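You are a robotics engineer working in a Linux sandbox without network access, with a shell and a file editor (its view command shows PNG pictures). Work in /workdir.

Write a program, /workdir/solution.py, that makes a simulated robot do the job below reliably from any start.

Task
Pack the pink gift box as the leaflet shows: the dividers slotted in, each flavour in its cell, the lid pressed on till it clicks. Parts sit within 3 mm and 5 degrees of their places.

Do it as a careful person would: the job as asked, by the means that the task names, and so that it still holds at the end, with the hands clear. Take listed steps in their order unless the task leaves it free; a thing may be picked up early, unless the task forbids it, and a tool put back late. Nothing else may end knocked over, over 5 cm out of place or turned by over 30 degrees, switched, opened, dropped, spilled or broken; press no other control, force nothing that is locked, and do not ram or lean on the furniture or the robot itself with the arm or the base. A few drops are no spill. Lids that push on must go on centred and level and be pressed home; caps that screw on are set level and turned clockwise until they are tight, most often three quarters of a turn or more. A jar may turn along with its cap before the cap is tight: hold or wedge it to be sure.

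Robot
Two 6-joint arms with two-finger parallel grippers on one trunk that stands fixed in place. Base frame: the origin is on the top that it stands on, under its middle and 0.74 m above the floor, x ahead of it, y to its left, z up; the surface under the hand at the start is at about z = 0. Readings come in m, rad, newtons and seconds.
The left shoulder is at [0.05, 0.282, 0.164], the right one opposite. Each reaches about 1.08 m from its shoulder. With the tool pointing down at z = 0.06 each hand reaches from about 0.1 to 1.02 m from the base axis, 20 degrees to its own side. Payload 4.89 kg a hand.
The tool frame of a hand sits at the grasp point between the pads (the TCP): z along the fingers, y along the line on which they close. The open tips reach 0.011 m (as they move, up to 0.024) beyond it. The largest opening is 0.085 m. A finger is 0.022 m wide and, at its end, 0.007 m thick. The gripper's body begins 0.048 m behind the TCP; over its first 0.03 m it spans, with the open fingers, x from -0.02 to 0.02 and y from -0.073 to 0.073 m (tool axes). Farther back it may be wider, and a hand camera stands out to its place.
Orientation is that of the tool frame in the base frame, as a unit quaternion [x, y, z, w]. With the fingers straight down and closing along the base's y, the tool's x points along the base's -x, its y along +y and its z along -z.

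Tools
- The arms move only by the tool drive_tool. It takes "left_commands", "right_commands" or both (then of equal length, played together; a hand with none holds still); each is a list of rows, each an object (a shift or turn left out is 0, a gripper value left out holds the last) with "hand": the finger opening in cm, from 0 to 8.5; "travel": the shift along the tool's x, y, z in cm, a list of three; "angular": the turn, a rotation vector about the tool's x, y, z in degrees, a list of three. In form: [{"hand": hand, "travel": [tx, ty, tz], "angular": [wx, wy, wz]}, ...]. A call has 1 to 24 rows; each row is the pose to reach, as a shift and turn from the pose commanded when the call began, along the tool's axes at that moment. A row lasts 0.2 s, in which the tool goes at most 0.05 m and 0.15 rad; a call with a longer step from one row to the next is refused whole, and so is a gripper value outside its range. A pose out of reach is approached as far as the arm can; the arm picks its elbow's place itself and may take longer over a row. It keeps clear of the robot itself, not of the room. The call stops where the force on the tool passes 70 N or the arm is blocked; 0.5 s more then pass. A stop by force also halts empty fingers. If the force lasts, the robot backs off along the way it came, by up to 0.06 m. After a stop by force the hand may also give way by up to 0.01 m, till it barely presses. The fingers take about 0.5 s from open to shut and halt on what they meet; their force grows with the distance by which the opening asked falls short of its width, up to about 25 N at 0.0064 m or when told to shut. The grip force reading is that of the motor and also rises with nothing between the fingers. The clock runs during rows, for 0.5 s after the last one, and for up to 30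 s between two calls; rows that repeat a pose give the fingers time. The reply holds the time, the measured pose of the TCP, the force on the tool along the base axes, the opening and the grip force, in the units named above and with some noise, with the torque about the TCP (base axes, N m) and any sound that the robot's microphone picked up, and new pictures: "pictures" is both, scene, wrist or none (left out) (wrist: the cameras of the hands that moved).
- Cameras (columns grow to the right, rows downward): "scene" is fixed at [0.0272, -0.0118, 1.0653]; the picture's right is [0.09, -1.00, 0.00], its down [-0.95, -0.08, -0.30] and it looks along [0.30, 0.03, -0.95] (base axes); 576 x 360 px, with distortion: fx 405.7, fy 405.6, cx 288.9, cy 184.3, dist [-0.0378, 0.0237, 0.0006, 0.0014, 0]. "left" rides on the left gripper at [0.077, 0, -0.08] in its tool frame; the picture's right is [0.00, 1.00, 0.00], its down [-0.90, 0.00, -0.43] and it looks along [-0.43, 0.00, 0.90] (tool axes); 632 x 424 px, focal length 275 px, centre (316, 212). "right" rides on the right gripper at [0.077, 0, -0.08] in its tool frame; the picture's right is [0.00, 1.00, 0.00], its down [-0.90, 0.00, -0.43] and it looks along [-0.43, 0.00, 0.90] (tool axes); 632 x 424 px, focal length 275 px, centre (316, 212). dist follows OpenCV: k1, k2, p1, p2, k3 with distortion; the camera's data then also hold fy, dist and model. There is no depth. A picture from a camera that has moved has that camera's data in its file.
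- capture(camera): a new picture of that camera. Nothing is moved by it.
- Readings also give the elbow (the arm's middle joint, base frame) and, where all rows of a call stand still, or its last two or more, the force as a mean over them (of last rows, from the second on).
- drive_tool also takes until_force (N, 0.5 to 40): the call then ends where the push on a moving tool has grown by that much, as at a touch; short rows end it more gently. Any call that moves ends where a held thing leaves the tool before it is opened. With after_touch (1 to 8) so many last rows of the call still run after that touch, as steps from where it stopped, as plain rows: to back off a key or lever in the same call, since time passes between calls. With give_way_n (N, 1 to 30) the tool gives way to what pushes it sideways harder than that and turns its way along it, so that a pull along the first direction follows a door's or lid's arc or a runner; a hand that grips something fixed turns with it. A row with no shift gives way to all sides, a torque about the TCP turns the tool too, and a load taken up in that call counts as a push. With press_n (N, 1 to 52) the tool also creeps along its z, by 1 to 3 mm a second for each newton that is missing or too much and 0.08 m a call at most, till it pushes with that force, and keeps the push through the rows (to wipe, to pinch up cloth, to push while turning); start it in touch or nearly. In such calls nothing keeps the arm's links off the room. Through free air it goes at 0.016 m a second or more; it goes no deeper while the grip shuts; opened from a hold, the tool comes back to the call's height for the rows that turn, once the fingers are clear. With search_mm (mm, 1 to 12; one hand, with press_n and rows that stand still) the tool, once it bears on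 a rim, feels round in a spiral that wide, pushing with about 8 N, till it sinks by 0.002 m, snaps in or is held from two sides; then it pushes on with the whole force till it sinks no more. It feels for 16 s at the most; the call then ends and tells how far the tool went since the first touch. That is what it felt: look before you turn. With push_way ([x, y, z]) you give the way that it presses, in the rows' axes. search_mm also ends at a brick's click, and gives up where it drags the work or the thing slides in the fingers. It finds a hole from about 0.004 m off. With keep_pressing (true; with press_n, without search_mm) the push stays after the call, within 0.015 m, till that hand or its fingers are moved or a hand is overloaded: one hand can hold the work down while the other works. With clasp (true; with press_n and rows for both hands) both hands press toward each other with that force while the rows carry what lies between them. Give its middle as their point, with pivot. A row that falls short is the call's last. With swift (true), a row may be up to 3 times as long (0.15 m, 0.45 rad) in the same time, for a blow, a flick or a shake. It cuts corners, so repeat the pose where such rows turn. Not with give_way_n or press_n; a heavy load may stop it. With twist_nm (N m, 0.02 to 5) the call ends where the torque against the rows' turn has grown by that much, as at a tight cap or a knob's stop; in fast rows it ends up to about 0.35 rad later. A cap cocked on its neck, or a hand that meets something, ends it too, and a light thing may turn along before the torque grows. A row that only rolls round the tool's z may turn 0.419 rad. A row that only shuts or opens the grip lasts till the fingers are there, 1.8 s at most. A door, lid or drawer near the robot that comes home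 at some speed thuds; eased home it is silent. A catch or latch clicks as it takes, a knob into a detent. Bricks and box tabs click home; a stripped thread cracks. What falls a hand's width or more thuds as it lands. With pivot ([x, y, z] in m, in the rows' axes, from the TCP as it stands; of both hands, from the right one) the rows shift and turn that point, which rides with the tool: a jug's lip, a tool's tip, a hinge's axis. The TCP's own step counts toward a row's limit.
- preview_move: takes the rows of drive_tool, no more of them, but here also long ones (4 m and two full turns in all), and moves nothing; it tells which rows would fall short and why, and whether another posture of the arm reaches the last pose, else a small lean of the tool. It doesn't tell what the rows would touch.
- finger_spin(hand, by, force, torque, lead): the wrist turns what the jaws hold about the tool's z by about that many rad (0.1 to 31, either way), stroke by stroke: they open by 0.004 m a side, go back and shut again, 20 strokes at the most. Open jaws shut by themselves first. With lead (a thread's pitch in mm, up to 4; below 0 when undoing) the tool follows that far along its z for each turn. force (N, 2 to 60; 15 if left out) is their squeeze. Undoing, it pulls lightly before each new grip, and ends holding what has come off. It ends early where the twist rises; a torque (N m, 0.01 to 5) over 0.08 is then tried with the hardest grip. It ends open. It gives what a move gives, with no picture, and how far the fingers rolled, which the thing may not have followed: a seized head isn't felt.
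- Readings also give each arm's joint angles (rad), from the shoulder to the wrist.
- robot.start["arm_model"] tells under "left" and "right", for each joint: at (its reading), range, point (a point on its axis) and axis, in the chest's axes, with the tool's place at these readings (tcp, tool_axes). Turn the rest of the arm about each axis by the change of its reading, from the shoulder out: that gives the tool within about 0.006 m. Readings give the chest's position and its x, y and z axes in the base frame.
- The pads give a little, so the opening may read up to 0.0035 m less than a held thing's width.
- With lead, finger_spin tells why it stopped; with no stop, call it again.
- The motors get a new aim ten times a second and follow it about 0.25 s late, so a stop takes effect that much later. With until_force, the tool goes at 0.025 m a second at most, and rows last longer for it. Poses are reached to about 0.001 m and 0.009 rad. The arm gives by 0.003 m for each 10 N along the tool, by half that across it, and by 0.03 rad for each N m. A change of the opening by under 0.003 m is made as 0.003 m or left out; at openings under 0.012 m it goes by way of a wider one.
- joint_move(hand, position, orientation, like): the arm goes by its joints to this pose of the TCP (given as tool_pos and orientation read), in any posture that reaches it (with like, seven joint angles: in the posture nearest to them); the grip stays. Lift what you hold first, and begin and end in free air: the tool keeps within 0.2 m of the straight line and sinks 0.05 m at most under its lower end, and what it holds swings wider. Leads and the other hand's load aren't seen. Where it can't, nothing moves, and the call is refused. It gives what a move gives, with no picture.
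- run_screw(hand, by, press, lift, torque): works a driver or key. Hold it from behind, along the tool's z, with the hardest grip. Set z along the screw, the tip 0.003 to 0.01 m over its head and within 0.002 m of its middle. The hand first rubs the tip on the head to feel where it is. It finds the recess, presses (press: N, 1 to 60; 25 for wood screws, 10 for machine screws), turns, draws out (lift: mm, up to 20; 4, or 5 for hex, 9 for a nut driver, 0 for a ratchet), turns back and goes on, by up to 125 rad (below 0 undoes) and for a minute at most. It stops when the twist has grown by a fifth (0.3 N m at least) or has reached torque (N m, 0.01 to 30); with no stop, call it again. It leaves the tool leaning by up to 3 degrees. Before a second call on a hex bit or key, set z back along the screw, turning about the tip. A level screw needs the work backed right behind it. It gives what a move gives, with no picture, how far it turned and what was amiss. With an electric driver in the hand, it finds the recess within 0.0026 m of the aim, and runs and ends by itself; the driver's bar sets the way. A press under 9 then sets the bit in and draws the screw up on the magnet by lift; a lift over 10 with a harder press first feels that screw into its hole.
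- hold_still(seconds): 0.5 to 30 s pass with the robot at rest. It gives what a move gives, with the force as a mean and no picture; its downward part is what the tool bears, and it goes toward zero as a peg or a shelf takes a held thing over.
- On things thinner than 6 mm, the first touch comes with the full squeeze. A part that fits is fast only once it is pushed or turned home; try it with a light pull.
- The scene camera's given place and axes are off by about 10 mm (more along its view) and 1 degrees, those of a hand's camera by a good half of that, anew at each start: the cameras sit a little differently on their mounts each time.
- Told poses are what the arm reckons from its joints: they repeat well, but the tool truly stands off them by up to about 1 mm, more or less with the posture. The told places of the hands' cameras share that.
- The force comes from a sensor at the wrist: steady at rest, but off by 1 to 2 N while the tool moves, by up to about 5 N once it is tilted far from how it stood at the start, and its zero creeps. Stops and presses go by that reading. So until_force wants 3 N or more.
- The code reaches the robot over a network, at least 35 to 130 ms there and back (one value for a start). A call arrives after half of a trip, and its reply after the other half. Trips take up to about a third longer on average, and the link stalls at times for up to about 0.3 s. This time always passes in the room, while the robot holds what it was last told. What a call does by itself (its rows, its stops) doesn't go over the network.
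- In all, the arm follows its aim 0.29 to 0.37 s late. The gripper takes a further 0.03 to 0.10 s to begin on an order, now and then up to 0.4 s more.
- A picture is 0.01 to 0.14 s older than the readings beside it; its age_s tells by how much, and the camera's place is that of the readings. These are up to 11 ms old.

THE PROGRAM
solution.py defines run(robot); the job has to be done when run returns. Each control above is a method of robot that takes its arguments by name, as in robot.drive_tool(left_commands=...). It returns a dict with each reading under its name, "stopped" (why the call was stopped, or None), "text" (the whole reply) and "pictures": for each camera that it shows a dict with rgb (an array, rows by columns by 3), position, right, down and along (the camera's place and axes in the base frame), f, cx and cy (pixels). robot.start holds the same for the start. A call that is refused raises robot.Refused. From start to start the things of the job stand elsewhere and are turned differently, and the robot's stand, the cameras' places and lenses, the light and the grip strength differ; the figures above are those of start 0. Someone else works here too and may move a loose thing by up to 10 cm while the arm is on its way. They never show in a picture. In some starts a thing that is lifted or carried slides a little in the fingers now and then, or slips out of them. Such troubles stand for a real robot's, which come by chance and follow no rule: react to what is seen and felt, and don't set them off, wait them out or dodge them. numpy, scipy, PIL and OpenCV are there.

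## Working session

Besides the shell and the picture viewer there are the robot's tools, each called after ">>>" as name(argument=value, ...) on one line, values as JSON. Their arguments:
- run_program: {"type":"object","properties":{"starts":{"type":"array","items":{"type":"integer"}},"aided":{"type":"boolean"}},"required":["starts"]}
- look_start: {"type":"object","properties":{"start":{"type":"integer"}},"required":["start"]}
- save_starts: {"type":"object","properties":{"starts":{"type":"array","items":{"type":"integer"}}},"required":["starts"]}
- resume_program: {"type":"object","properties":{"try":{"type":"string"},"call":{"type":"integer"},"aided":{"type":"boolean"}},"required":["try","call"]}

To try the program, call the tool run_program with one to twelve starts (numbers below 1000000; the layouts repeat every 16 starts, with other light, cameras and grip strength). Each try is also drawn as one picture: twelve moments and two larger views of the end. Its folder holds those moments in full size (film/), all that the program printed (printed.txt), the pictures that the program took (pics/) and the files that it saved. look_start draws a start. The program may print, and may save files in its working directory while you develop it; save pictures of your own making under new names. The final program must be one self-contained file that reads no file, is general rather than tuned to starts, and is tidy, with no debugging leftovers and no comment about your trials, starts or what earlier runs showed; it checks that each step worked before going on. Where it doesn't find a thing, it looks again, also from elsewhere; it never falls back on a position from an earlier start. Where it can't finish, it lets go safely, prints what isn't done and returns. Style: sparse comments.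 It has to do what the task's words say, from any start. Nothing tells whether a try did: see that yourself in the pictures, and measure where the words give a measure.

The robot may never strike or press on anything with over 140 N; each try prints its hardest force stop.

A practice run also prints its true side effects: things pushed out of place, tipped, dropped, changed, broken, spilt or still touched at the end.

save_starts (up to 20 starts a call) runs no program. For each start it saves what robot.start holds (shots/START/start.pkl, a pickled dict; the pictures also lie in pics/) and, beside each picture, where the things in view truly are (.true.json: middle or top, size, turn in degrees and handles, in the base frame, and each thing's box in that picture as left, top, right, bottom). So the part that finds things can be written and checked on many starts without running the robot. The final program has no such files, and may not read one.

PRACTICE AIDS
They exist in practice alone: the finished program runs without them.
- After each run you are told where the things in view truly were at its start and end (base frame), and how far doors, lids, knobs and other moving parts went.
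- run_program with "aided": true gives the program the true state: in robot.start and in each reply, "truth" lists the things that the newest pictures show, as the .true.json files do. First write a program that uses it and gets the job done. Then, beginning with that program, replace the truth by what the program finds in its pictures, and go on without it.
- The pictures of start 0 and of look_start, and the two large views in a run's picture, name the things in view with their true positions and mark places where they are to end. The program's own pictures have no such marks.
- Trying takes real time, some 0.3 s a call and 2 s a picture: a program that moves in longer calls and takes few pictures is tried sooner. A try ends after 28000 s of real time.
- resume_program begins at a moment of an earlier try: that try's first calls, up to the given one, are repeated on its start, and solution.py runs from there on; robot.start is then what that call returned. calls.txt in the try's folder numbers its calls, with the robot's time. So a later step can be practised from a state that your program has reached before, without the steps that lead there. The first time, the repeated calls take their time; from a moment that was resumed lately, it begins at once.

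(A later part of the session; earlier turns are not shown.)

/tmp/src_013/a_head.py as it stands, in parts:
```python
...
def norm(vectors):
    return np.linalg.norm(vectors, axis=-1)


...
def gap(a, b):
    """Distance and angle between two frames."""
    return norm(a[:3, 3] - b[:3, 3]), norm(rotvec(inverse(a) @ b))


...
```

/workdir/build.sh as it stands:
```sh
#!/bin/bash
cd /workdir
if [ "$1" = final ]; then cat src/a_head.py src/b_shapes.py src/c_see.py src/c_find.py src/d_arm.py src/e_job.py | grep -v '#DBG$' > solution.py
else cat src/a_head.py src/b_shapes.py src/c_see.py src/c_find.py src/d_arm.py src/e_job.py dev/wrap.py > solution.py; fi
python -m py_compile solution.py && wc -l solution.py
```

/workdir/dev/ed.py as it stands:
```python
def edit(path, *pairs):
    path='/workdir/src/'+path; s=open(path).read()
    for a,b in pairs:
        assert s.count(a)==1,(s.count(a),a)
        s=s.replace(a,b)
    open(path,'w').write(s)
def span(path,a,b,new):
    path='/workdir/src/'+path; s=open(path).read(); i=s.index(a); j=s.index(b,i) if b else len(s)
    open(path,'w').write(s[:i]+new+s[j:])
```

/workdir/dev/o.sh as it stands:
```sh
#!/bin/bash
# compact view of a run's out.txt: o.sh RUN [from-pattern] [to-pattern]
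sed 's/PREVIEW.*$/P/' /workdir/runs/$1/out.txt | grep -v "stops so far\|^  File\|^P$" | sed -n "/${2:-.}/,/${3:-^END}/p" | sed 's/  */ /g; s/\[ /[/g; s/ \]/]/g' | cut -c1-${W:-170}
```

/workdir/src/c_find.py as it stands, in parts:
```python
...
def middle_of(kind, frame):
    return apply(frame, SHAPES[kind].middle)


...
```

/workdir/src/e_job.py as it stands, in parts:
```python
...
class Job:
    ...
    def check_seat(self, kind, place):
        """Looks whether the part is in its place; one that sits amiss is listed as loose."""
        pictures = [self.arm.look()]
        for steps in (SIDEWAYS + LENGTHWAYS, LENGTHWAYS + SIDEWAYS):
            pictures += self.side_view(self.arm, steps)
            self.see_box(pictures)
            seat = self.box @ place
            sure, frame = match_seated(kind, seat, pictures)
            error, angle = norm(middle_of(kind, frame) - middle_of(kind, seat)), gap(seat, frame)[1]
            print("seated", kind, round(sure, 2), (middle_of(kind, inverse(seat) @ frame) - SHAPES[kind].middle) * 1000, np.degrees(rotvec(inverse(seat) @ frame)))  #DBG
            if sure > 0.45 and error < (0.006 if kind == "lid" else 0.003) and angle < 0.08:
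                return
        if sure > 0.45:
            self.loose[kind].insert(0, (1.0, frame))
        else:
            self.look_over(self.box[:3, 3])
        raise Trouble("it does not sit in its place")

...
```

View /workdir/runs/023_start38/film.png

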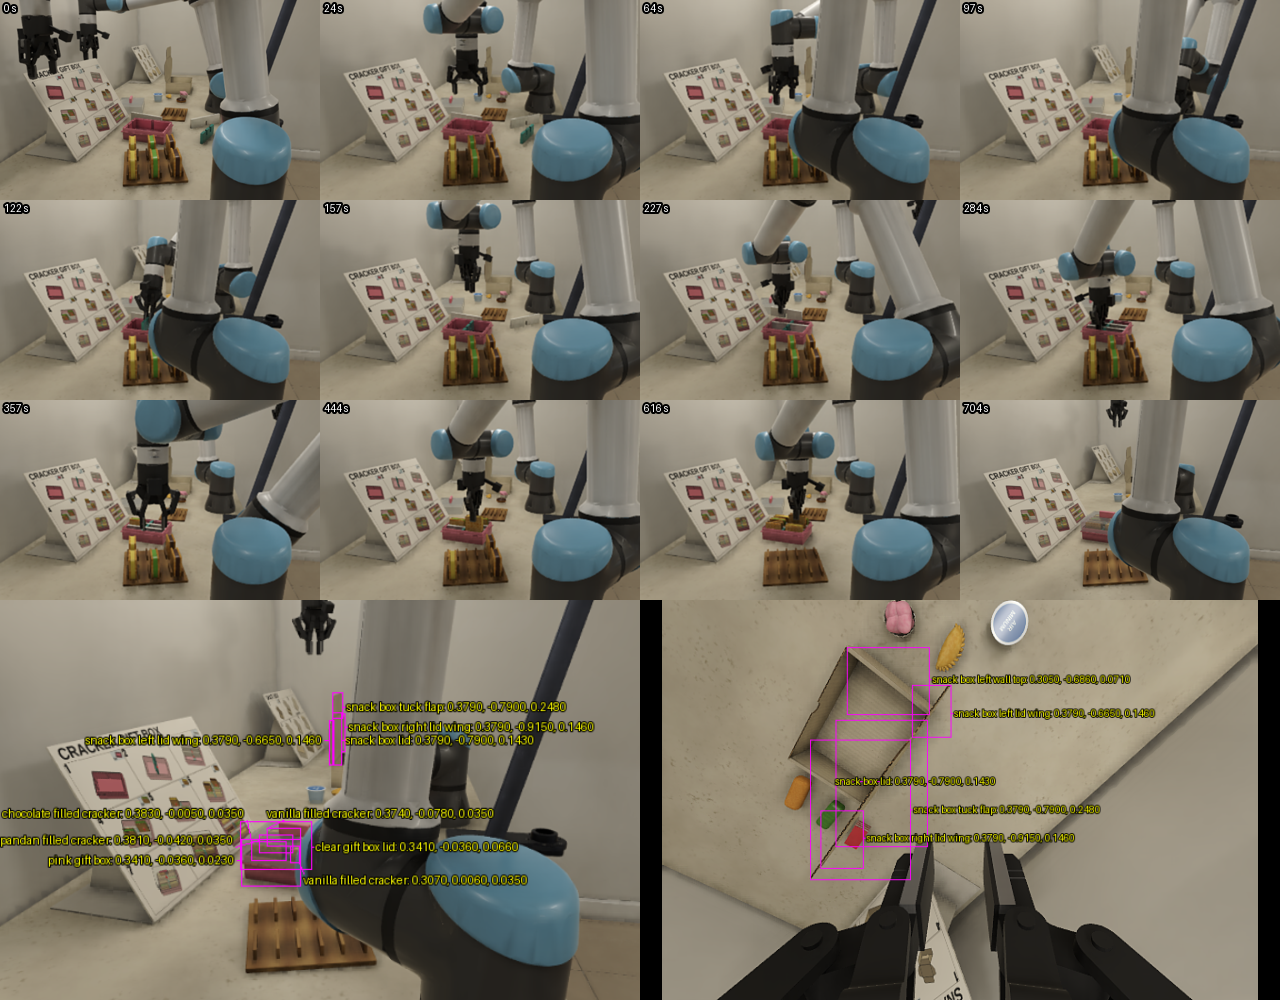

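```bash
cd /workdir && W=190 dev/o.sh 023_start33 '\[15\/' '\[42\/' | grep -v PREVIEW | head -70
```

```text
[15/83] P
[16/92] close 0.74 [0.09 -0.22 0.08] [0.04 -0.27 0.3] [147.14 -300.08 5.07]
gripped 0.04 40.9 [0.15 -0.4 0.34]
STOP stopped in row 3 (left hand): the held thing left the tool; the commanded pose is now the measured one []
teal: it slipped out of the fingers
[17/102] [18/105] [19/108] noted teal [(0.91, [0.148, -0.301, 0.005], 'lying'), (0.45, [0.148, -0.306, 0.005], '')]
noted white [(0.87, [0.254, -0.195, 0.006], ''), (0.83, [0.161, 0.112, 0.002], ''), (0.5, [0.346, -0.204, 0.004], ''), (0.37, [0.327, -0.459, 0.005], 'lying'), (0.34, [0.295, -0.218, 0.005],
noted lid [(0.92, [0.403, -0.205, 0.0], '')]
noted pandan [(0.8, [0.335, 0.197, 0.008], ''), (0.8, [0.347, 0.292, 0.008], '')]
noted vanilla [(0.77, [0.404, 0.285, 0.008], ''), (0.76, [0.392, 0.19, 0.008], '')]
noted chocolate [(0.76, [0.278, 0.204, 0.009], ''), (0.59, [0.289, 0.299, 0.008], '')]
plan teal left 2.65 0.1 0.048 [148.22 -300.84 4.89]
[20/126] P
[21/135] close 0.71 [-0.3 0.46 0.09] [-0.02 0.22 0.58] [147.93 -300.93 5.35]
gripped 0.04 41.9 [0.05 -0.11 0.65]
STOP stopped in row 3 (left hand): the held thing left the tool; the commanded pose is now the measured one []
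teal: it slipped out of the fingers
[22/144] [23/147] [24/150] noted teal [(0.96, [0.171, -0.296, 0.006], 'lying'), (0.33, [0.172, -0.302, 0.0], '')]
noted white [(0.89, [0.254, -0.195, 0.006], ''), (0.83, [0.161, 0.112, 0.002], ''), (0.5, [0.346, -0.204, 0.004], ''), (0.38, [0.293, -0.232, 0.005], 'lying'), (0.38, [0.294, -0.411, 0.005],
noted lid [(0.92, [0.403, -0.205, 0.0], '')]
noted pandan [(0.8, [0.335, 0.197, 0.008], ''), (0.8, [0.347, 0.292, 0.008], '')]
noted vanilla [(0.77, [0.404, 0.285, 0.008], ''), (0.76, [0.392, 0.19, 0.008], '')]
noted chocolate [(0.76, [0.278, 0.204, 0.009], ''), (0.59, [0.289, 0.299, 0.008], '')]
plan teal left 2.65 0.11 0.062 [170.92 -295.92 5.74]
[25/162] P
[26/171] close 0.82 [-0.43 -0.02 -0.14] [0.25 -0.03 0.18] [170.47 -295.86 5.71]
gripped 0.0 31.4 [0.59 1.23 13.03]
missed [0.05 0.31 0.38] [0.21 0.61 -7.58]
teal: the fingers did not get it
plan teal left 2.65 0.1 0.048 [170.47 -295.86 5.71]
[27/184] [28/187] close 0.73 [1.24 2.11 3.66] [4.06 1.7 -0.75] [172.33 -299.24 7.83]
gripped 0.0 32.1 [0.35 0.16 9.9]
missed [-0.05 0.44 0.07] [0.2 -0.17 -6.62]
teal: the fingers did not get it
plan teal left 2.65 0.11 0.048 [172.33 -299.24 7.83]
[29/199] P
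[30/208] close 0.84 [-4.2 -2.53 -17.88] [-1.84 1.58 -0.03] [164.39 -282.54 6.63]
plan teal left 2.65 0.11 0.048 [164.39 -282.54 6.63]
[31/212] P
[32/221] close 0.93 [0.32 -1.61 0.43] [-4.92 0.02 0.07] [164.8 -282.81 5.]
gripped 0.04 41.7 [0.52 0.18 1.71]
[33/227] held 0.91 [0.06 -1.64 -0.11] [0.06 0.16 0.1]
[34/235] [35/238] handover [0.28 -0.14 0.17] 0.02 0.97 [-1.12 -2.42 -1.64] [-2.32 -0.17 -0.3]
gripped 0.0099 41.3 [-0.62 -2.14 0.89]
[36/252] held 0.99 [0.53 0.28 -0.66] [-0. 0.03 -0.21]
box 0.87 [-0.3 0.19] 0.0
[37/254] held 0.98 [-0.13 0.1 0.2] [-0. -0. -0.03]
box 0.86 [-0.06 -0.03] 0.07
 in 37.7 [0.37 0.35 39.52] [0.02 0.19 -0.14] [0.3 0.1 0.8] False
 in 34.5 [1.06 -0.38 36.48] [0.17 0.26 -0.14] [-0.3 0.2 0.7] False
 in -4.5 [2.28 -0.05 -0.89] [-0.27 0.04 0.] [-0.2 -0.4 0.7] False
[38/271] [39/274] box 0.89 [1.22 0.52] 0.12
seated teal 1.01 [0.89 0.05 0.03] [-0.01 0.08 0.06]
== white
plan white right 0.9 0.0 0.0318 [254.29 -194.72 5.75]
[40/279] [41/282] close 0.86 [1.44 -4.24 0.84] [0.72 0.23 -2.57] [258.3 -192.88 6.91]
gripped 0.0099 42.0 [-0.33 -0.39 0.71]
[42/291] held 0.85 [-1.1 0.45 1.41] [-0. 1.73 -0.07]
```

```bash
cd /workdir && cat dev/k19.py; cat dev/o.sh; grep -n "in " runs/023_start36/out.txt | head -14 | cut -c1-150
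```

```text
from v import *
import sys
P=run_pics(sys.argv[1]); ims=[]
for i in map(int,sys.argv[2:]):
    p=P[i]; T=[t for t in p.log['truth'] if kind(t) not in (None,"box")]
    tgt=(p.tool@shift(z=0 if p.log['held'] and p.name=='hand_over' and 0 else 0.06))[:3,3]
    t=min(T,key=lambda t:norm(t['centre']-tgt)); print(i,p.name,p.log['side'],t['centre'],t['tilt'],t['yaw'],t['foot_top_z'],p.tool[:3,3]*1000,p.tool[:3,2])
    u,v_=p.project(np.array(t['centre'])).astype(int); r=int(os.environ.get("R",105))
    im=cv2.copyMakeBorder(p.raw,r,r,r,r,cv2.BORDER_CONSTANT)[max(v_,0):max(v_,0)+2*r,max(u,0):max(u,0)+2*r]
    im=cv2.resize(im,(420,420),interpolation=cv2.INTER_CUBIC); cv2.putText(im,str(i),(2,16),0,0.6,(0,0,255),2); ims.append(im)
while len(ims)%3: ims.append(ims[0]*0)
cv2.imwrite('/tmp/a.png',np.vstack([np.hstack(ims[i:i+3]) for i in range(0,len(ims),3)])[...,::-1])
#!/bin/bash
# compact view of a run's out.txt: o.sh RUN [from-pattern] [to-pattern]
sed 's/PREVIEW.*$/P/' /workdir/runs/$1/out.txt | grep -v "stops so far\|^  File\|^P$" | sed -n "/${2:-.}/,/${3:-^END}/p" | sed 's/  */ /g; s/\[ /[/g; s/ \]/]/g' | cut -c1-${W:-170}
19:   in 38.0 [ 0.27  0.01 39.61] [ 0.2  -0.31  0.04] [-0.2  0.   0.3] False
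20:   in 34.6 [ 1.27 -0.2  40.51] [ 0.04 -0.31  0.12] [ 0.  -0.1  0.6] False
21:   in 35.5 [-1.04 -0.2  41.02] [-0.37  0.42  0.2 ] [0.1 1.  0.5] False
22:   in 36.0 [ 0.45  0.9  38.61] [ 0.04 -0.15 -0.37] [0.6 0.6 1. ] False
23:   in 34.6 [-0.13 -0.74 37.61] [0.12 0.26 0.04] [-0.4  0.3  1.1] False
24:   in 34.6 [ 0.97  0.3  40.31] [ 0.04 -0.31  0.12] [-0.4  0.1  0.9] False
25:   in 35.3 [ 1.23 -0.48 41.01] [0.2  0.18 0.12] [-0.1  0.6 -0.1] False
26:   in 36.0 [-1.07  0.57 41.62] [-0.29  0.01 -0.29] [-0.7  0.3  1.1] False
27:   in 36.6 [-0.98 -0.35 41.61] [ 0.12 -0.23  0.12] [0.1 1.1 1.2] False
28:   in 36.6 [ 0.11 -0.56 38.11] [-0.04 -0.07  0.36] [-0.4   0.97  3.18] False
29:   in -1.4 [-0.59 -0.2   0.41] [ 0.04  0.18 -0.77] [-0.5  0.5  1.7] False
40:   in -4.0 [0.22 0.19 0.74] [ 0.2  -0.06  0.22] [0.2 0.3 1. ] False
51:   in 32.0 [ 0.09  0.08 37.35] [ 0.39 -0.05 -0.15] [ 0.2 -0.1  0.4] False
52:   in -3.6 [ 1.37 -0.33  0.99] [-0.07 -0.17 -0.15] [1.  0.1 1.4] False
```

```bash
cd /workdir/dev && R=120 python k19.py 023_start33 20 25 26 27 29 31
```

```text
20 look_closely left [0.149, -0.321, 0.005] 90 0.0 [0.0, 0.01] [ 186.53 -322.29  103.99] [ 0.01 -0.01 -1.  ]
25 look_closely left [0.176, -0.315, 0.005] 90 10.0 [0.0, 0.01] [ 166.08 -317.9   104.98] [-0. -0. -1.]
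26 side_view left [0.176, -0.315, 0.005] 90 10.0 [0.0, 0.01] [ 156.62 -269.22  104.95] [-0. -0. -1.]
27 look_closely left [0.177, -0.319, 0.005] 90 12.0 [0.0, 0.01] [ 211.36 -308.33  106.16] [ 0.01  0.02 -1.  ]
29 look_closely left [0.171, -0.302, 0.005] 90 14.0 [0.0, 0.01] [ 166.56 -329.06  106.49] [-0.01  0.07 -1.  ]
31 look_closely left [0.171, -0.302, 0.005] 90 14.0 [0.0, 0.01] [ 159.51 -308.85  105.29] [-0.01  0.05 -1.  ]
```

View /tmp/a.png

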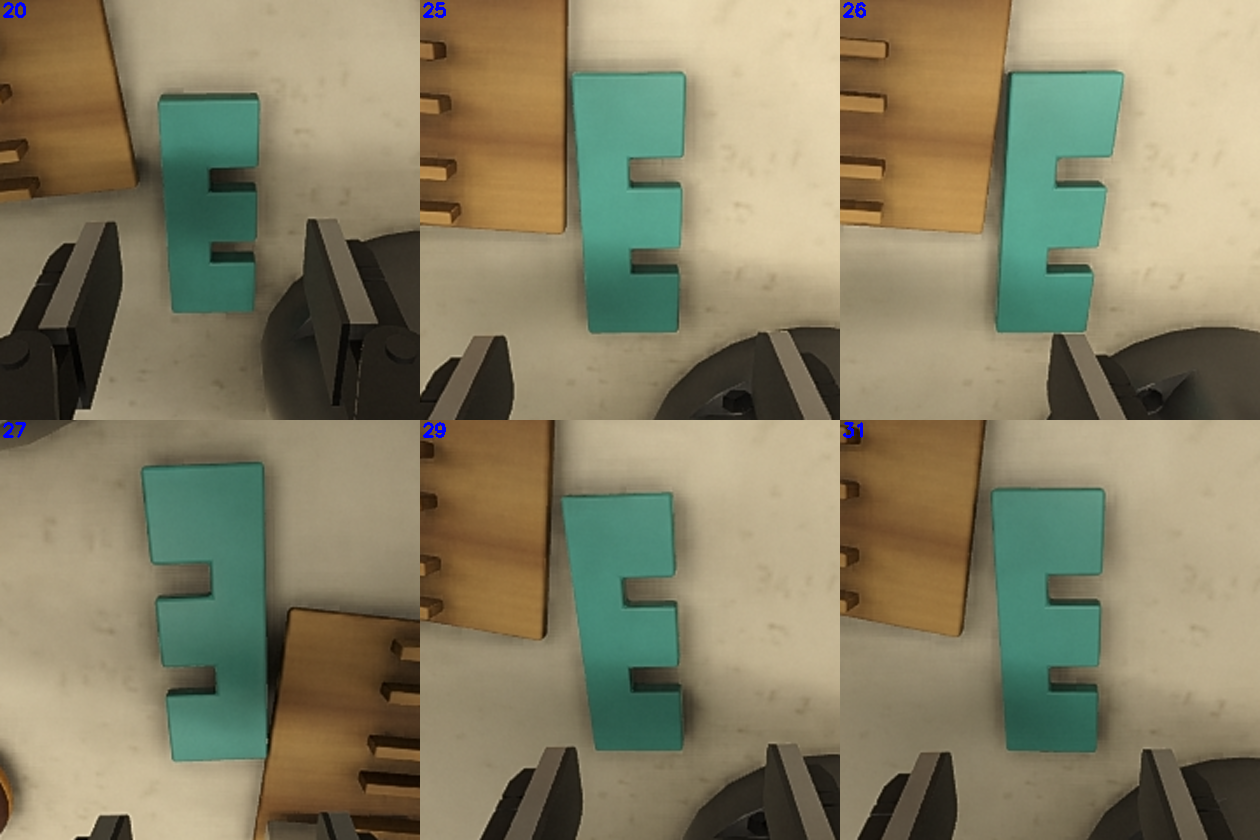

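```bash
cd /workdir && cat > /tmp/e.py <<'EOF'
import sys; sys.path.insert(0,'/workdir/dev')
from ed import *
edit('e_job.py',('''            error, angle = norm(middle_of(kind, frame) - middle_of(kind, seat)), gap(seat, frame)[1]
''','''            off, within = middle_of(kind, frame) - middle_of(kind, seat), 0.01 if kind == "lid" else 0.003
'''),('''            if sure > 0.45 and error < (0.006 if kind == "lid" else 0.003) and angle < 0.08:''',
'''            if sure > 0.45 and norm(off) < within and off[2] < 0.003 and gap(seat, frame)[1] < 0.08:'''))
EOF
python /tmp/e.py && ./build.sh && df -h . | tail -1
```

```text
1695 solution.py
/dev/vda        252G  8.0G   74G  10% /
```

>>> run_program(starts=[48,49,50,51,52,53,54,55,56,57,58,59], aided=true)

```text
start 48: the program ran to its end; ended at 739 s after 498 calls; force stops 0; side effects: none; picture: runs/024_start48/film.png
truly, at the start (base frame, m): pink gift box middle [0.387, 0.015, 0.023], turned -106.0 degrees; short teal divider middle [0.17, -0.327, 0.02], turned 115.0 degrees; long white divider middle [0.275, -0.245, 0.028], turned -90.0 degrees; long white divider middle [0.144, -0.017, 0.02], turned -38.0 degrees; pandan filled cracker middle [0.295, 0.279, 0.039], turned -84.0 degrees; vanilla filled cracker middle [0.352, 0.285, 0.039], turned -84.0 degrees; chocolate filled cracker middle [0.237, 0.274, 0.039], turned -84.0 degrees; pandan filled cracker middle [0.304, 0.184, 0.039], turned -84.0 degrees; vanilla filled cracker middle [0.362, 0.189, 0.039], turned -84.0 degrees; chocolate filled cracker middle [0.246, 0.178, 0.039], turned -84.0 degrees; clear gift box lid middle [0.459, -0.288, 0.032], turned 65.0 degrees; gift box leaflet middle [0.61, 0.053, 0.133], turned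 -91.0 degrees; divider rack middle [0.275, -0.245, 0.01], turned -90.0 degrees; drink middle [0.395, -0.465, 0.02], turned -90.0 degrees; cracker rack middle [0.299, 0.231, 0.012], turned -84.0 degrees
truly, at the end (base frame, m): pink gift box middle [0.388, 0.014, 0.023], turned -107.0 degrees; short teal divider middle [0.388, 0.014, 0.024], turned 164.0 degrees; long white divider middle [0.406, 0.009, 0.024], turned -107.0 degrees; long white divider middle [0.371, 0.018, 0.024], turned 74.0 degrees; pandan filled cracker middle [0.363, 0.061, 0.035], turned -106.0 degrees; vanilla filled cracker middle [0.434, 0.04, 0.035], turned -106.0 degrees; chocolate filled cracker middle [0.399, 0.05, 0.035], turned -107.0 degrees; pandan filled cracker middle [0.377, -0.023, 0.035], turned -107.0 degrees; vanilla filled cracker middle [0.342, -0.013, 0.035], turned -106.0 degrees; chocolate filled cracker middle [0.412, -0.034, 0.035], turned -107.0 degrees; clear gift box lid middle [0.388, 0.014, 0.066], turned 73.0 degrees; snack box tuck flap middle [0.379, -0.74, 0.248], turned to 0.0 degrees (shut 90.0, open 0.0); snack box left lid wing middle [0.379, -0.615, 0.146], turned to 0.0 degrees (shut 90.0, open 0.0); snack box lid middle [0.379, -0.74, 0.143], turned to 0.0 degrees (shut 90.0, open 0.0); snack box right lid wing middle [0.379, -0.865, 0.146], turned to 0.0 degrees (shut 90.0, open 0.0); snack box left wall top middle [0.305, -0.636, 0.071], turned to 90.0 degrees (shut 90.0, open 0.0)
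truly, parts that move: snack box tuck flap turns from 90 (shut) to 0 (open) degrees: 0 at the start, 0 to 0 on the way, 0 at the end; snack box left lid wing turns from 90 (shut) to 0 (open) degrees: 0 at the start, 0 to 0 on the way, 0 at the end; snack box lid turns from 90 (shut) to 0 (open) degrees: 0 at the start, 0 to 0 on the way, 0 at the end; snack box right lid wing turns from 90 (shut) to 0 (open) degrees: 0 at the start, 0 to 0 on the way, 0 at the end; snack box left wall top turns from 90 (shut) to 0 (open) degrees: 90 at the start, 90 to 90 on the way, 90 at the end
[79/491] [80/494] box 0.79 [ 0.4  -0.54] 0.02
seated lid 1.05 [-0.28 -0.43  0.01] [-0.13 -0.    0.23]
END cpu 47 real 1150

start 49: the program ran to its end; ended at 667 s after 488 calls; force stops 0; side effects: none; picture: runs/024_start49/film.png
truly, at the start (base frame, m): pink gift box middle [0.358, 0.017, 0.023], turned 128.0 degrees; short teal divider middle [0.149, -0.32, 0.005], turned -1.0 degrees; long white divider middle [0.161, 0.113, 0.02], turned -131.0 degrees; long white divider middle [0.252, -0.196, 0.028], turned -84.0 degrees; pandan filled cracker middle [0.348, 0.293, 0.039], turned -97.0 degrees; vanilla filled cracker middle [0.405, 0.285, 0.039], turned -97.0 degrees; chocolate filled cracker middle [0.29, 0.3, 0.039], turned -97.0 degrees; pandan filled cracker middle [0.336, 0.197, 0.039], turned -97.0 degrees; vanilla filled cracker middle [0.393, 0.19, 0.039], turned -97.0 degrees; chocolate filled cracker middle [0.278, 0.205, 0.039], turned -97.0 degrees; clear gift box lid middle [0.402, -0.205, 0.032], turned -99.0 degrees; gift box leaflet middle [0.617, 0.014, 0.133], turned -89.0 degrees; cracker rack middle [0.342, 0.245, 0.012],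 turned -97.0 degrees
truly, at the end (base frame, m): pink gift box middle [0.357, 0.018, 0.023], turned 129.0 degrees; short teal divider middle [0.357, 0.019, 0.024], turned 39.0 degrees; long white divider middle [0.343, 0.007, 0.024], turned -51.0 degrees; clear gift box lid middle [0.357, 0.018, 0.066], turned -51.0 degrees; snack box tuck flap middle [0.379, -0.69, 0.248], turned to 0.0 degrees (shut 90.0, open 0.0); snack box lid middle [0.379, -0.69, 0.143], turned to 0.0 degrees (shut 90.0, open 0.0); snack box left lid wing middle [0.379, -0.565, 0.146], turned to 0.0 degrees (shut 90.0, open 0.0); snack box left wall top middle [0.305, -0.586, 0.071], turned to 90.0 degrees (shut 90.0, open 0.0); snack box back wall middle [0.379, -0.69, 0.036], turned to 90.0 degrees (shut 90.0, open 0.0); snack box right wall top middle [0.305, -0.794, 0.071], turned to 90.0 degrees (shut 90.0, open 0.0); snack box left inner wall middle [0.305, -0.589, 0.037], turned to 90.0 degrees (shut 90.0, open 0.0); snack box left outer wall middle [0.305, -0.584, 0.036], turned to 89.6 degrees (shut 90.0, open 0.0); snack box right inner wall middle [0.305, -0.791, 0.037], turned to 90.0 degrees (shut 90.0, open 0.0); snack box front wall middle [0.231, -0.69, 0.036], turned to 90.0 degrees (shut 90.0, open 0.0); snack box middle [0.305, -0.69, 0.001], turned -90.0 degrees
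truly, parts that move: snack box tuck flap turns from 90 (shut) to 0 (open) degrees: 0 at the start, 0 to 0 on the way, 0 at the end; snack box lid turns from 90 (shut) to 0 (open) degrees: 0 at the start, 0 to 0 on the way, 0 at the end; snack box left lid wing turns from 90 (shut) to 0 (open) degrees: 0 at the start, 0 to 0 on the way, 0 at the end; snack box right lid wing turns from 90 (shut) to 0 (open) degrees: 0 at the start, 0 to 0 on the way, 0 at the end; snack box left wall top turns from 90 (shut) to 0 (open) degrees: 90 at the start, 90 to 90 on the way, 90 at the end; snack box back wall turns from 90 (shut) to 0 (open) degrees: 90 at the start, 90 to 90 on the way, 90 at the end; snack box right wall top turns from 90 (shut) to 0 (open) degrees: 90 at the start, 90 to 90 on the way, 90 at the end; snack box left inner wall turns from 90 (shut) to 0 (open) degrees: 90 at the start, 90 to 90 on the way, 90 at the end
[76/480] [77/483] box 0.71 [0.68 0.62] -0.18
seated lid 1.01 [ 0.13  0.05 -0.1 ] [0.05 0.01 0.19]
END cpu 35 real 1049

start 50: the program ran to its end; ended at 617 s after 450 calls; force stops 0; side effects: none; picture: runs/024_start50/film.png
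truly, at the start (base frame, m): pink gift box middle [0.265, -0.103, 0.023], turned 69.0 degrees; long white divider middle [0.419, -0.198, 0.02], turned -64.0 degrees; long white divider middle [0.297, -0.33, 0.028], turned -95.0 degrees; pandan filled cracker middle [0.392, 0.161, 0.039], turned -98.0 degrees; vanilla filled cracker middle [0.45, 0.153, 0.039], turned -98.0 degrees; chocolate filled cracker middle [0.335, 0.168, 0.039], turned -98.0 degrees; pandan filled cracker middle [0.38, 0.065, 0.039], turned -98.0 degrees; vanilla filled cracker middle [0.437, 0.058, 0.039], turned -98.0 degrees; chocolate filled cracker middle [0.322, 0.073, 0.039], turned -98.0 degrees; clear gift box lid middle [0.495, -0.411, 0.032], turned 16.0 degrees; cracker rack middle [0.386, 0.113, 0.012], turned -98.0 degrees; drink middle [0.395, -0.565, 0.02], turned -90.0 degrees; gift box leaflet middle [0.619, -0.098, 0.133], turned -89.0 degrees
truly, at the end (base frame, m): pink gift box middle [0.267, -0.101, 0.023], turned 69.0 degrees; short teal divider middle [0.267, -0.101, 0.024], turned 159.0 degrees; long white divider middle [0.285, -0.108, 0.024], turned -111.0 degrees; long white divider middle [0.25, -0.095, 0.024], turned -111.0 degrees; vanilla filled cracker middle [0.316, -0.079, 0.035], turned -112.0 degrees; chocolate filled cracker middle [0.281, -0.065, 0.035], turned -112.0 degrees; pandan filled cracker middle [0.253, -0.138, 0.035], turned -111.0 degrees; vanilla filled cracker middle [0.22, -0.122, 0.035], turned -111.0 degrees; chocolate filled cracker middle [0.288, -0.151, 0.035], turned -111.0 degrees; clear gift box lid middle [0.267, -0.101, 0.066], turned 69.0 degrees; snack box tuck flap middle [0.379, -0.84, 0.248], turned to 0.0 degrees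 (shut 90.0, open 0.0); snack box left lid wing middle [0.379, -0.715, 0.146], turned to 0.0 degrees (shut 90.0, open 0.0); snack box lid middle [0.379, -0.84, 0.143], turned to 0.0 degrees (shut 90.0, open 0.0); snack box left wall top middle [0.305, -0.736, 0.071], turned to 90.0 degrees (shut 90.0, open 0.0); snack box right lid wing middle [0.379, -0.965, 0.146], turned to 0.0 degrees (shut 90.0, open 0.0); snack box left outer wall middle [0.305, -0.734, 0.036], turned to 89.6 degrees (shut 90.0, open 0.0)
truly, parts that move: snack box tuck flap turns from 90 (shut) to 0 (open) degrees: 0 at the start, 0 to 0 on the way, 0 at the end; snack box left lid wing turns from 90 (shut) to 0 (open) degrees: 0 at the start, 0 to 0 on the way, 0 at the end; snack box lid turns from 90 (shut) to 0 (open) degrees: 0 at the start, 0 to 0 on the way, 0 at the end; snack box left wall top turns from 90 (shut) to 0 (open) degrees: 90 at the start, 90 to 90 on the way, 90 at the end; snack box right lid wing turns from 90 (shut) to 0 (open) degrees: 0 at the start, 0 to 0 on the way, 0 at the end; snack box left outer wall turns from 90 (shut) to 0 (open) degrees: 89.6 at the start, 89.6 to 89.6 on the way, 89.6 at the end
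[74/445] [75/448] box 0.7 [0.8  0.05] -0.05
seated lid 1.03 [-0.53 -0.27 -0.17] [-0.06 -0.    0.09]
END cpu 32 real 978

start 51: the program ran to its end; ended at 703 s after 479 calls; force stops 0; side effects: none; picture: runs/024_start51/film.png
truly, at the start (base frame, m): pink gift box middle [0.282, 0.068, 0.023], turned 5.0 degrees; short teal divider middle [0.364, -0.072, 0.02], turned 151.0 degrees; long white divider middle [0.095, 0.086, 0.02], turned -75.0 degrees; long white divider middle [0.043, -0.18, 0.02], turned -58.0 degrees; pandan filled cracker middle [0.295, 0.31, 0.039], turned -94.0 degrees; vanilla filled cracker middle [0.353, 0.306, 0.039], turned -94.0 degrees; chocolate filled cracker middle [0.237, 0.315, 0.039], turned -94.0 degrees; pandan filled cracker middle [0.288, 0.215, 0.039], turned -94.0 degrees; vanilla filled cracker middle [0.346, 0.211, 0.039], turned -94.0 degrees; chocolate filled cracker middle [0.23, 0.219, 0.039], turned -94.0 degrees; clear gift box lid middle [0.452, -0.279, 0.032], turned -169.0 degrees; gift box leaflet middle [0.574, 0.03, 0.133], turned -90.0 degrees; cracker rack middle [0.291, 0.263, 0.012], turned -94.0 degrees; divider rack middle [0.225, -0.195, 0.01], turned -90.0 degrees
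truly, at the end (base frame, m): pink gift box middle [0.284, 0.068, 0.023], turned 5.0 degrees; short teal divider middle [0.284, 0.068, 0.024], turned 95.0 degrees; long white divider middle [0.282, 0.086, 0.024], turned 5.0 degrees; long white divider middle [0.285, 0.05, 0.024], turned 5.0 degrees; pandan filled cracker middle [0.319, 0.108, 0.035], turned -175.0 degrees; vanilla filled cracker middle [0.325, 0.035, 0.035], turned -175.0 degrees; chocolate filled cracker middle [0.249, 0.028, 0.035], turned -175.0 degrees; pandan filled cracker middle [0.245, 0.065, 0.035], turned -175.0 degrees; vanilla filled cracker middle [0.243, 0.102, 0.035], turned -175.0 degrees; chocolate filled cracker middle [0.322, 0.071, 0.035], turned -175.0 degrees; clear gift box lid middle [0.284, 0.068, 0.066], turned -175.0 degrees; snack box tuck flap middle [0.329, -0.69, 0.248], turned to 0.0 degrees (shut 90.0, open 0.0); snack box lid middle [0.329, -0.69, 0.143], turned to 0.0 degrees (shut 90.0, open 0.0); snack box left lid wing middle [0.329, -0.565, 0.146], turned to 0.0 degrees (shut 90.0, open 0.0); snack box right lid wing middle [0.329, -0.815, 0.146], turned to 0.0 degrees (shut 90.0, open 0.0); snack box back wall middle [0.329, -0.69, 0.036], turned to 90.0 degrees (shut 90.0, open 0.0)
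truly, parts that move: snack box tuck flap turns from 90 (shut) to 0 (open) degrees: 0 at the start, 0 to 0 on the way, 0 at the end; snack box lid turns from 90 (shut) to 0 (open) degrees: 0 at the start, 0 to 0 on the way, 0 at the end; snack box left lid wing turns from 90 (shut) to 0 (open) degrees: 0 at the start, 0 to 0 on the way, 0 at the end; snack box right lid wing turns from 90 (shut) to 0 (open) degrees: 0 at the start, 0 to 0 on the way, 0 at the end; snack box back wall turns from 90 (shut) to 0 (open) degrees: 90 at the start, 90 to 90 on the way, 90 at the end
[76/471] [77/474] box 0.57 [0.12 0.99] 0.02
seated lid 1.03 [-0.84 -0.42 -0.03] [-0.   -0.01 -0.01]
END cpu 39 real 1109

start 52: the program ran to its end; ended at 667 s after 452 calls; force stops 0; side effects: none; picture: runs/024_start52/film.png
truly, at the start (base frame, m): pink gift box middle [0.179, -0.05, 0.023], turned 180.0 degrees; short teal divider middle [0.449, 0.003, 0.02], turned -42.0 degrees; long white divider middle [0.069, -0.229, 0.02], turned 112.0 degrees; long white divider middle [0.324, -0.063, 0.02], turned 59.0 degrees; pandan filled cracker middle [0.278, 0.228, 0.039], turned -56.0 degrees; vanilla filled cracker middle [0.326, 0.261, 0.039], turned -56.0 degrees; chocolate filled cracker middle [0.23, 0.196, 0.039], turned -56.0 degrees; pandan filled cracker middle [0.332, 0.149, 0.039], turned -56.0 degrees; vanilla filled cracker middle [0.38, 0.182, 0.039], turned -56.0 degrees; chocolate filled cracker middle [0.284, 0.116, 0.039], turned -56.0 degrees; clear gift box lid middle [0.419, -0.321, 0.032], turned 88.0 degrees; gift box leaflet middle [0.608, -0.091, 0.133], turned -90.0 degrees; divider rack middle [0.275, -0.295, 0.01], turned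 -90.0 degrees; drink middle [0.395, -0.515, 0.02], turned -90.0 degrees; cracker rack middle [0.305, 0.189, 0.012], turned -56.0 degrees
truly, at the end (base frame, m): pink gift box middle [0.177, -0.05, 0.023], turned 180.0 degrees; short teal divider middle [0.177, -0.05, 0.024], turned -90.0 degrees; long white divider middle [0.177, -0.068, 0.024], turned 0.0 degrees; long white divider middle [0.177, -0.032, 0.024], turned 180.0 degrees; pandan filled cracker middle [0.139, -0.086, 0.035], turned 180.0 degrees; vanilla filled cracker middle [0.138, -0.013, 0.035], turned 180.0 degrees; chocolate filled cracker middle [0.139, -0.05, 0.035], turned 179.0 degrees; pandan filled cracker middle [0.216, -0.05, 0.035], turned 180.0 degrees; vanilla filled cracker middle [0.215, -0.086, 0.035], turned 180.0 degrees; chocolate filled cracker middle [0.216, -0.013, 0.035], turned 180.0 degrees; clear gift box lid middle [0.177, -0.05, 0.066], turned 0.0 degrees; snack box tuck flap middle [0.379, -0.79, 0.248], turned to 0.0 degrees (shut 90.0, open 0.0); snack box left lid wing middle [0.379, -0.665, 0.146], turned to 0.0 degrees (shut 90.0, open 0.0); snack box lid middle [0.379, -0.79, 0.143], turned to 0.0 degrees (shut 90.0, open 0.0); snack box right lid wing middle [0.379, -0.915, 0.146], turned to 0.0 degrees (shut 90.0, open 0.0); snack box left wall top middle [0.305, -0.686, 0.071], turned to 90.0 degrees (shut 90.0, open 0.0)
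truly, parts that move: snack box tuck flap turns from 90 (shut) to 0 (open) degrees: 0 at the start, 0 to 0 on the way, 0 at the end; snack box lid turns from 90 (shut) to 0 (open) degrees: 0 at the start, 0 to 0 on the way, 0 at the end; snack box right lid wing turns from 90 (shut) to 0 (open) degrees: 0 at the start, 0 to 0 on the way, 0 at the end; snack box left outer wall turns from 90 (shut) to 0 (open) degrees: 89.6 at the start, 89.6 to 89.6 on the way, 89.6 at the end; snack box back wall turns from 90 (shut) to 0 (open) degrees: 90 at the start, 90 to 90 on the way, 90 at the end; snack box left lid wing turns from 90 (shut) to 0 (open) degrees: 0 at the start, 0 to 0 on the way, 0 at the end; snack box left wall top turns from 90 (shut) to 0 (open) degrees: 90 at the start, 90 to 90 on the way, 90 at the end
[74/445] [75/448] box 0.66 [ 4.09 -0.66] -0.01
seated lid 0.98 [-3.48 -0.08 -0.04] [-0.16 -0.02 -0.49]
END cpu 32 real 1007

start 53: the program ran to its end; ended at 718 s after 497 calls; force stops 0; side effects: none; picture: runs/024_start53/film.png
truly, at the start (base frame, m): pink gift box middle [0.41, 0.016, 0.023], turned 117.0 degrees; short teal divider middle [0.182, 0.037, 0.02], turned 27.0 degrees; long white divider middle [0.287, -0.235, 0.028], turned -95.0 degrees; long white divider middle [0.098, -0.095, 0.02], turned 103.0 degrees; pandan filled cracker middle [0.217, 0.284, 0.039], turned -97.0 degrees; vanilla filled cracker middle [0.274, 0.277, 0.039], turned -97.0 degrees; pandan filled cracker middle [0.205, 0.189, 0.039], turned -97.0 degrees; vanilla filled cracker middle [0.263, 0.182, 0.039], turned -97.0 degrees; chocolate filled cracker middle [0.148, 0.196, 0.039], turned -97.0 degrees; clear gift box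 lid middle [0.436, -0.219, 0.032], turned -92.0 degrees; gift box leaflet middle [0.616, 0.068, 0.133], turned -90.0 degrees; divider rack middle [0.287, -0.235, 0.01], turned -95.0 degrees
truly, at the end (base frame, m): pink gift box middle [0.41, 0.016, 0.023], turned 117.0 degrees; short teal divider middle [0.41, 0.016, 0.024], turned 26.0 degrees; long white divider middle [0.393, 0.008, 0.024], turned -63.0 degrees; long white divider middle [0.426, 0.024, 0.024], turned 117.0 degrees; pandan filled cracker middle [0.427, -0.018, 0.035], turned -64.0 degrees; vanilla filled cracker middle [0.394, -0.035, 0.035], turned -64.0 degrees; chocolate filled cracker middle [0.391, 0.05, 0.035], turned 117.0 degrees; pandan filled cracker middle [0.36, 0.033, 0.035], turned -64.0 degrees; vanilla filled cracker middle [0.425, 0.066, 0.035], turned -64.0 degrees; chocolate filled cracker middle [0.46, -0.002, 0.035], turned -64.0 degrees; clear gift box lid middle [0.41, 0.016, 0.066], turned -63.0 degrees; snack box tuck flap middle [0.379, -0.69, 0.248], turned to 0.0 degrees (shut 90.0, open 0.0); snack box lid middle [0.379, -0.69, 0.143], turned to 0.0 degrees (shut 90.0, open 0.0); snack box left lid wing middle [0.379, -0.565, 0.146], turned to 0.0 degrees (shut 90.0, open 0.0); snack box right lid wing middle [0.379, -0.814, 0.146], turned to 0.0 degrees (shut 90.0, open 0.0); snack box left wall top middle [0.305, -0.586, 0.071], turned to 90.0 degrees (shut 90.0, open 0.0)
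truly, parts that move: snack box tuck flap turns from 90 (shut) to 0 (open) degrees: 0 at the start, 0 to 0 on the way, 0 at the end; snack box lid turns from 90 (shut) to 0 (open) degrees: 0 at the start, 0 to 0 on the way, 0 at the end; snack box left lid wing turns from 90 (shut) to 0 (open) degrees: 0 at the start, 0 to 0 on the way, 0 at the end; snack box right lid wing turns from 90 (shut) to 0 (open) degrees: 0 at the start, 0 to 0 on the way, 0 at the end; snack box left wall top turns from 90 (shut) to 0 (open) degrees: 90 at the start, 90 to 90 on the way, 90 at the end; snack box back wall turns from 90 (shut) to 0 (open) degrees: 90 at the start, 90 to 90 on the way, 90 at the end
[83/492] [84/495] box 0.93 [ 1.08 -0.7 ] 0.01
seated lid 1.05 [-0.03 -0.02 -0.04] [ 0.13 -0.01 -0.05]
END cpu 58 real 1151

start 54: the program ran to its end; ended at 690 s after 454 calls; force stops 0; side effects: none; picture: runs/024_start54/film.png
truly, at the start (base frame, m): pink gift box middle [0.339, -0.036, 0.023], turned -7.0 degrees; short teal divider middle [0.121, -0.053, 0.02], turned -112.0 degrees; long white divider middle [0.378, -0.165, 0.02], turned 164.0 degrees; long white divider middle [0.13, -0.187, 0.02], turned 39.0 degrees; pandan filled cracker middle [0.26, 0.22, 0.039], turned -73.0 degrees; vanilla filled cracker middle [0.316, 0.237, 0.039], turned -73.0 degrees; chocolate filled cracker middle [0.205, 0.203, 0.039], turned -73.0 degrees; pandan filled cracker middle [0.288, 0.128, 0.039], turned -73.0 degrees; vanilla filled cracker middle [0.344, 0.145, 0.039], turned -73.0 degrees; chocolate filled cracker middle [0.233, 0.112, 0.039], turned -73.0 degrees; clear gift box lid middle [0.499, -0.345, 0.032], turned 100.0 degrees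; gift box leaflet middle [0.584, -0.021, 0.133], turned -94.0 degrees; divider rack middle [0.275, -0.295, 0.01], turned -90.0 degrees; cracker rack middle [0.274, 0.174, 0.012], turned -73.0 degrees; drink middle [0.395, -0.515, 0.02], turned -90.0 degrees
truly, at the end (base frame, m): pink gift box middle [0.342, -0.039, 0.023], turned -7.0 degrees; short teal divider middle [0.342, -0.038, 0.024], turned -97.0 degrees; long white divider middle [0.344, -0.02, 0.024], turned 173.0 degrees; long white divider middle [0.339, -0.057, 0.024], turned -7.0 degrees; pandan filled cracker middle [0.299, -0.071, 0.035], turned 173.0 degrees; vanilla filled cracker middle [0.31, 0.002, 0.035], turned 173.0 degrees; chocolate filled cracker middle [0.303, -0.034, 0.035], turned 173.0 degrees; pandan filled cracker middle [0.38, -0.043, 0.035], turned 172.0 degrees; vanilla filled cracker middle [0.375, -0.081, 0.035], turned 173.0 degrees; chocolate filled cracker middle [0.384, -0.007, 0.035], turned 173.0 degrees; clear gift box lid middle [0.342, -0.039, 0.066], turned -7.0 degrees; snack box tuck flap middle [0.379, -0.79, 0.248], turned to 0.0 degrees (shut 90.0, open 0.0); snack box left lid wing middle [0.379, -0.665, 0.146], turned to 0.0 degrees (shut 90.0, open 0.0); snack box lid middle [0.379, -0.79, 0.143], turned to 0.0 degrees (shut 90.0, open 0.0); snack box right lid wing middle [0.379, -0.915, 0.146], turned to 0.0 degrees (shut 90.0, open 0.0); snack box left wall top middle [0.305, -0.686, 0.071], turned to 90.0 degrees (shut 90.0, open 0.0)
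truly, parts that move: snack box tuck flap turns from 90 (shut) to 0 (open) degrees: 0 at the start, 0 to 0 on the way, 0 at the end; snack box left lid wing turns from 90 (shut) to 0 (open) degrees: 0 at the start, 0 to 0 on the way, 0 at the end; snack box lid turns from 90 (shut) to 0 (open) degrees: 0 at the start, 0 to 0 on the way, 0 at the end; snack box right lid wing turns from 90 (shut) to 0 (open) degrees: 0 at the start, 0 to 0 on the way, 0 at the end; snack box left wall top turns from 90 (shut) to 0 (open) degrees: 90 at the start, 90 to 90 on the way, 90 at the end
[74/447] [75/450] box 0.61 [ 1.12 -1.7 ] 0.07
seated lid 1.01 [ 0.22  0.23 -0.11] [ 0.06 -0.01 -0.29]
END cpu 32 real 1078

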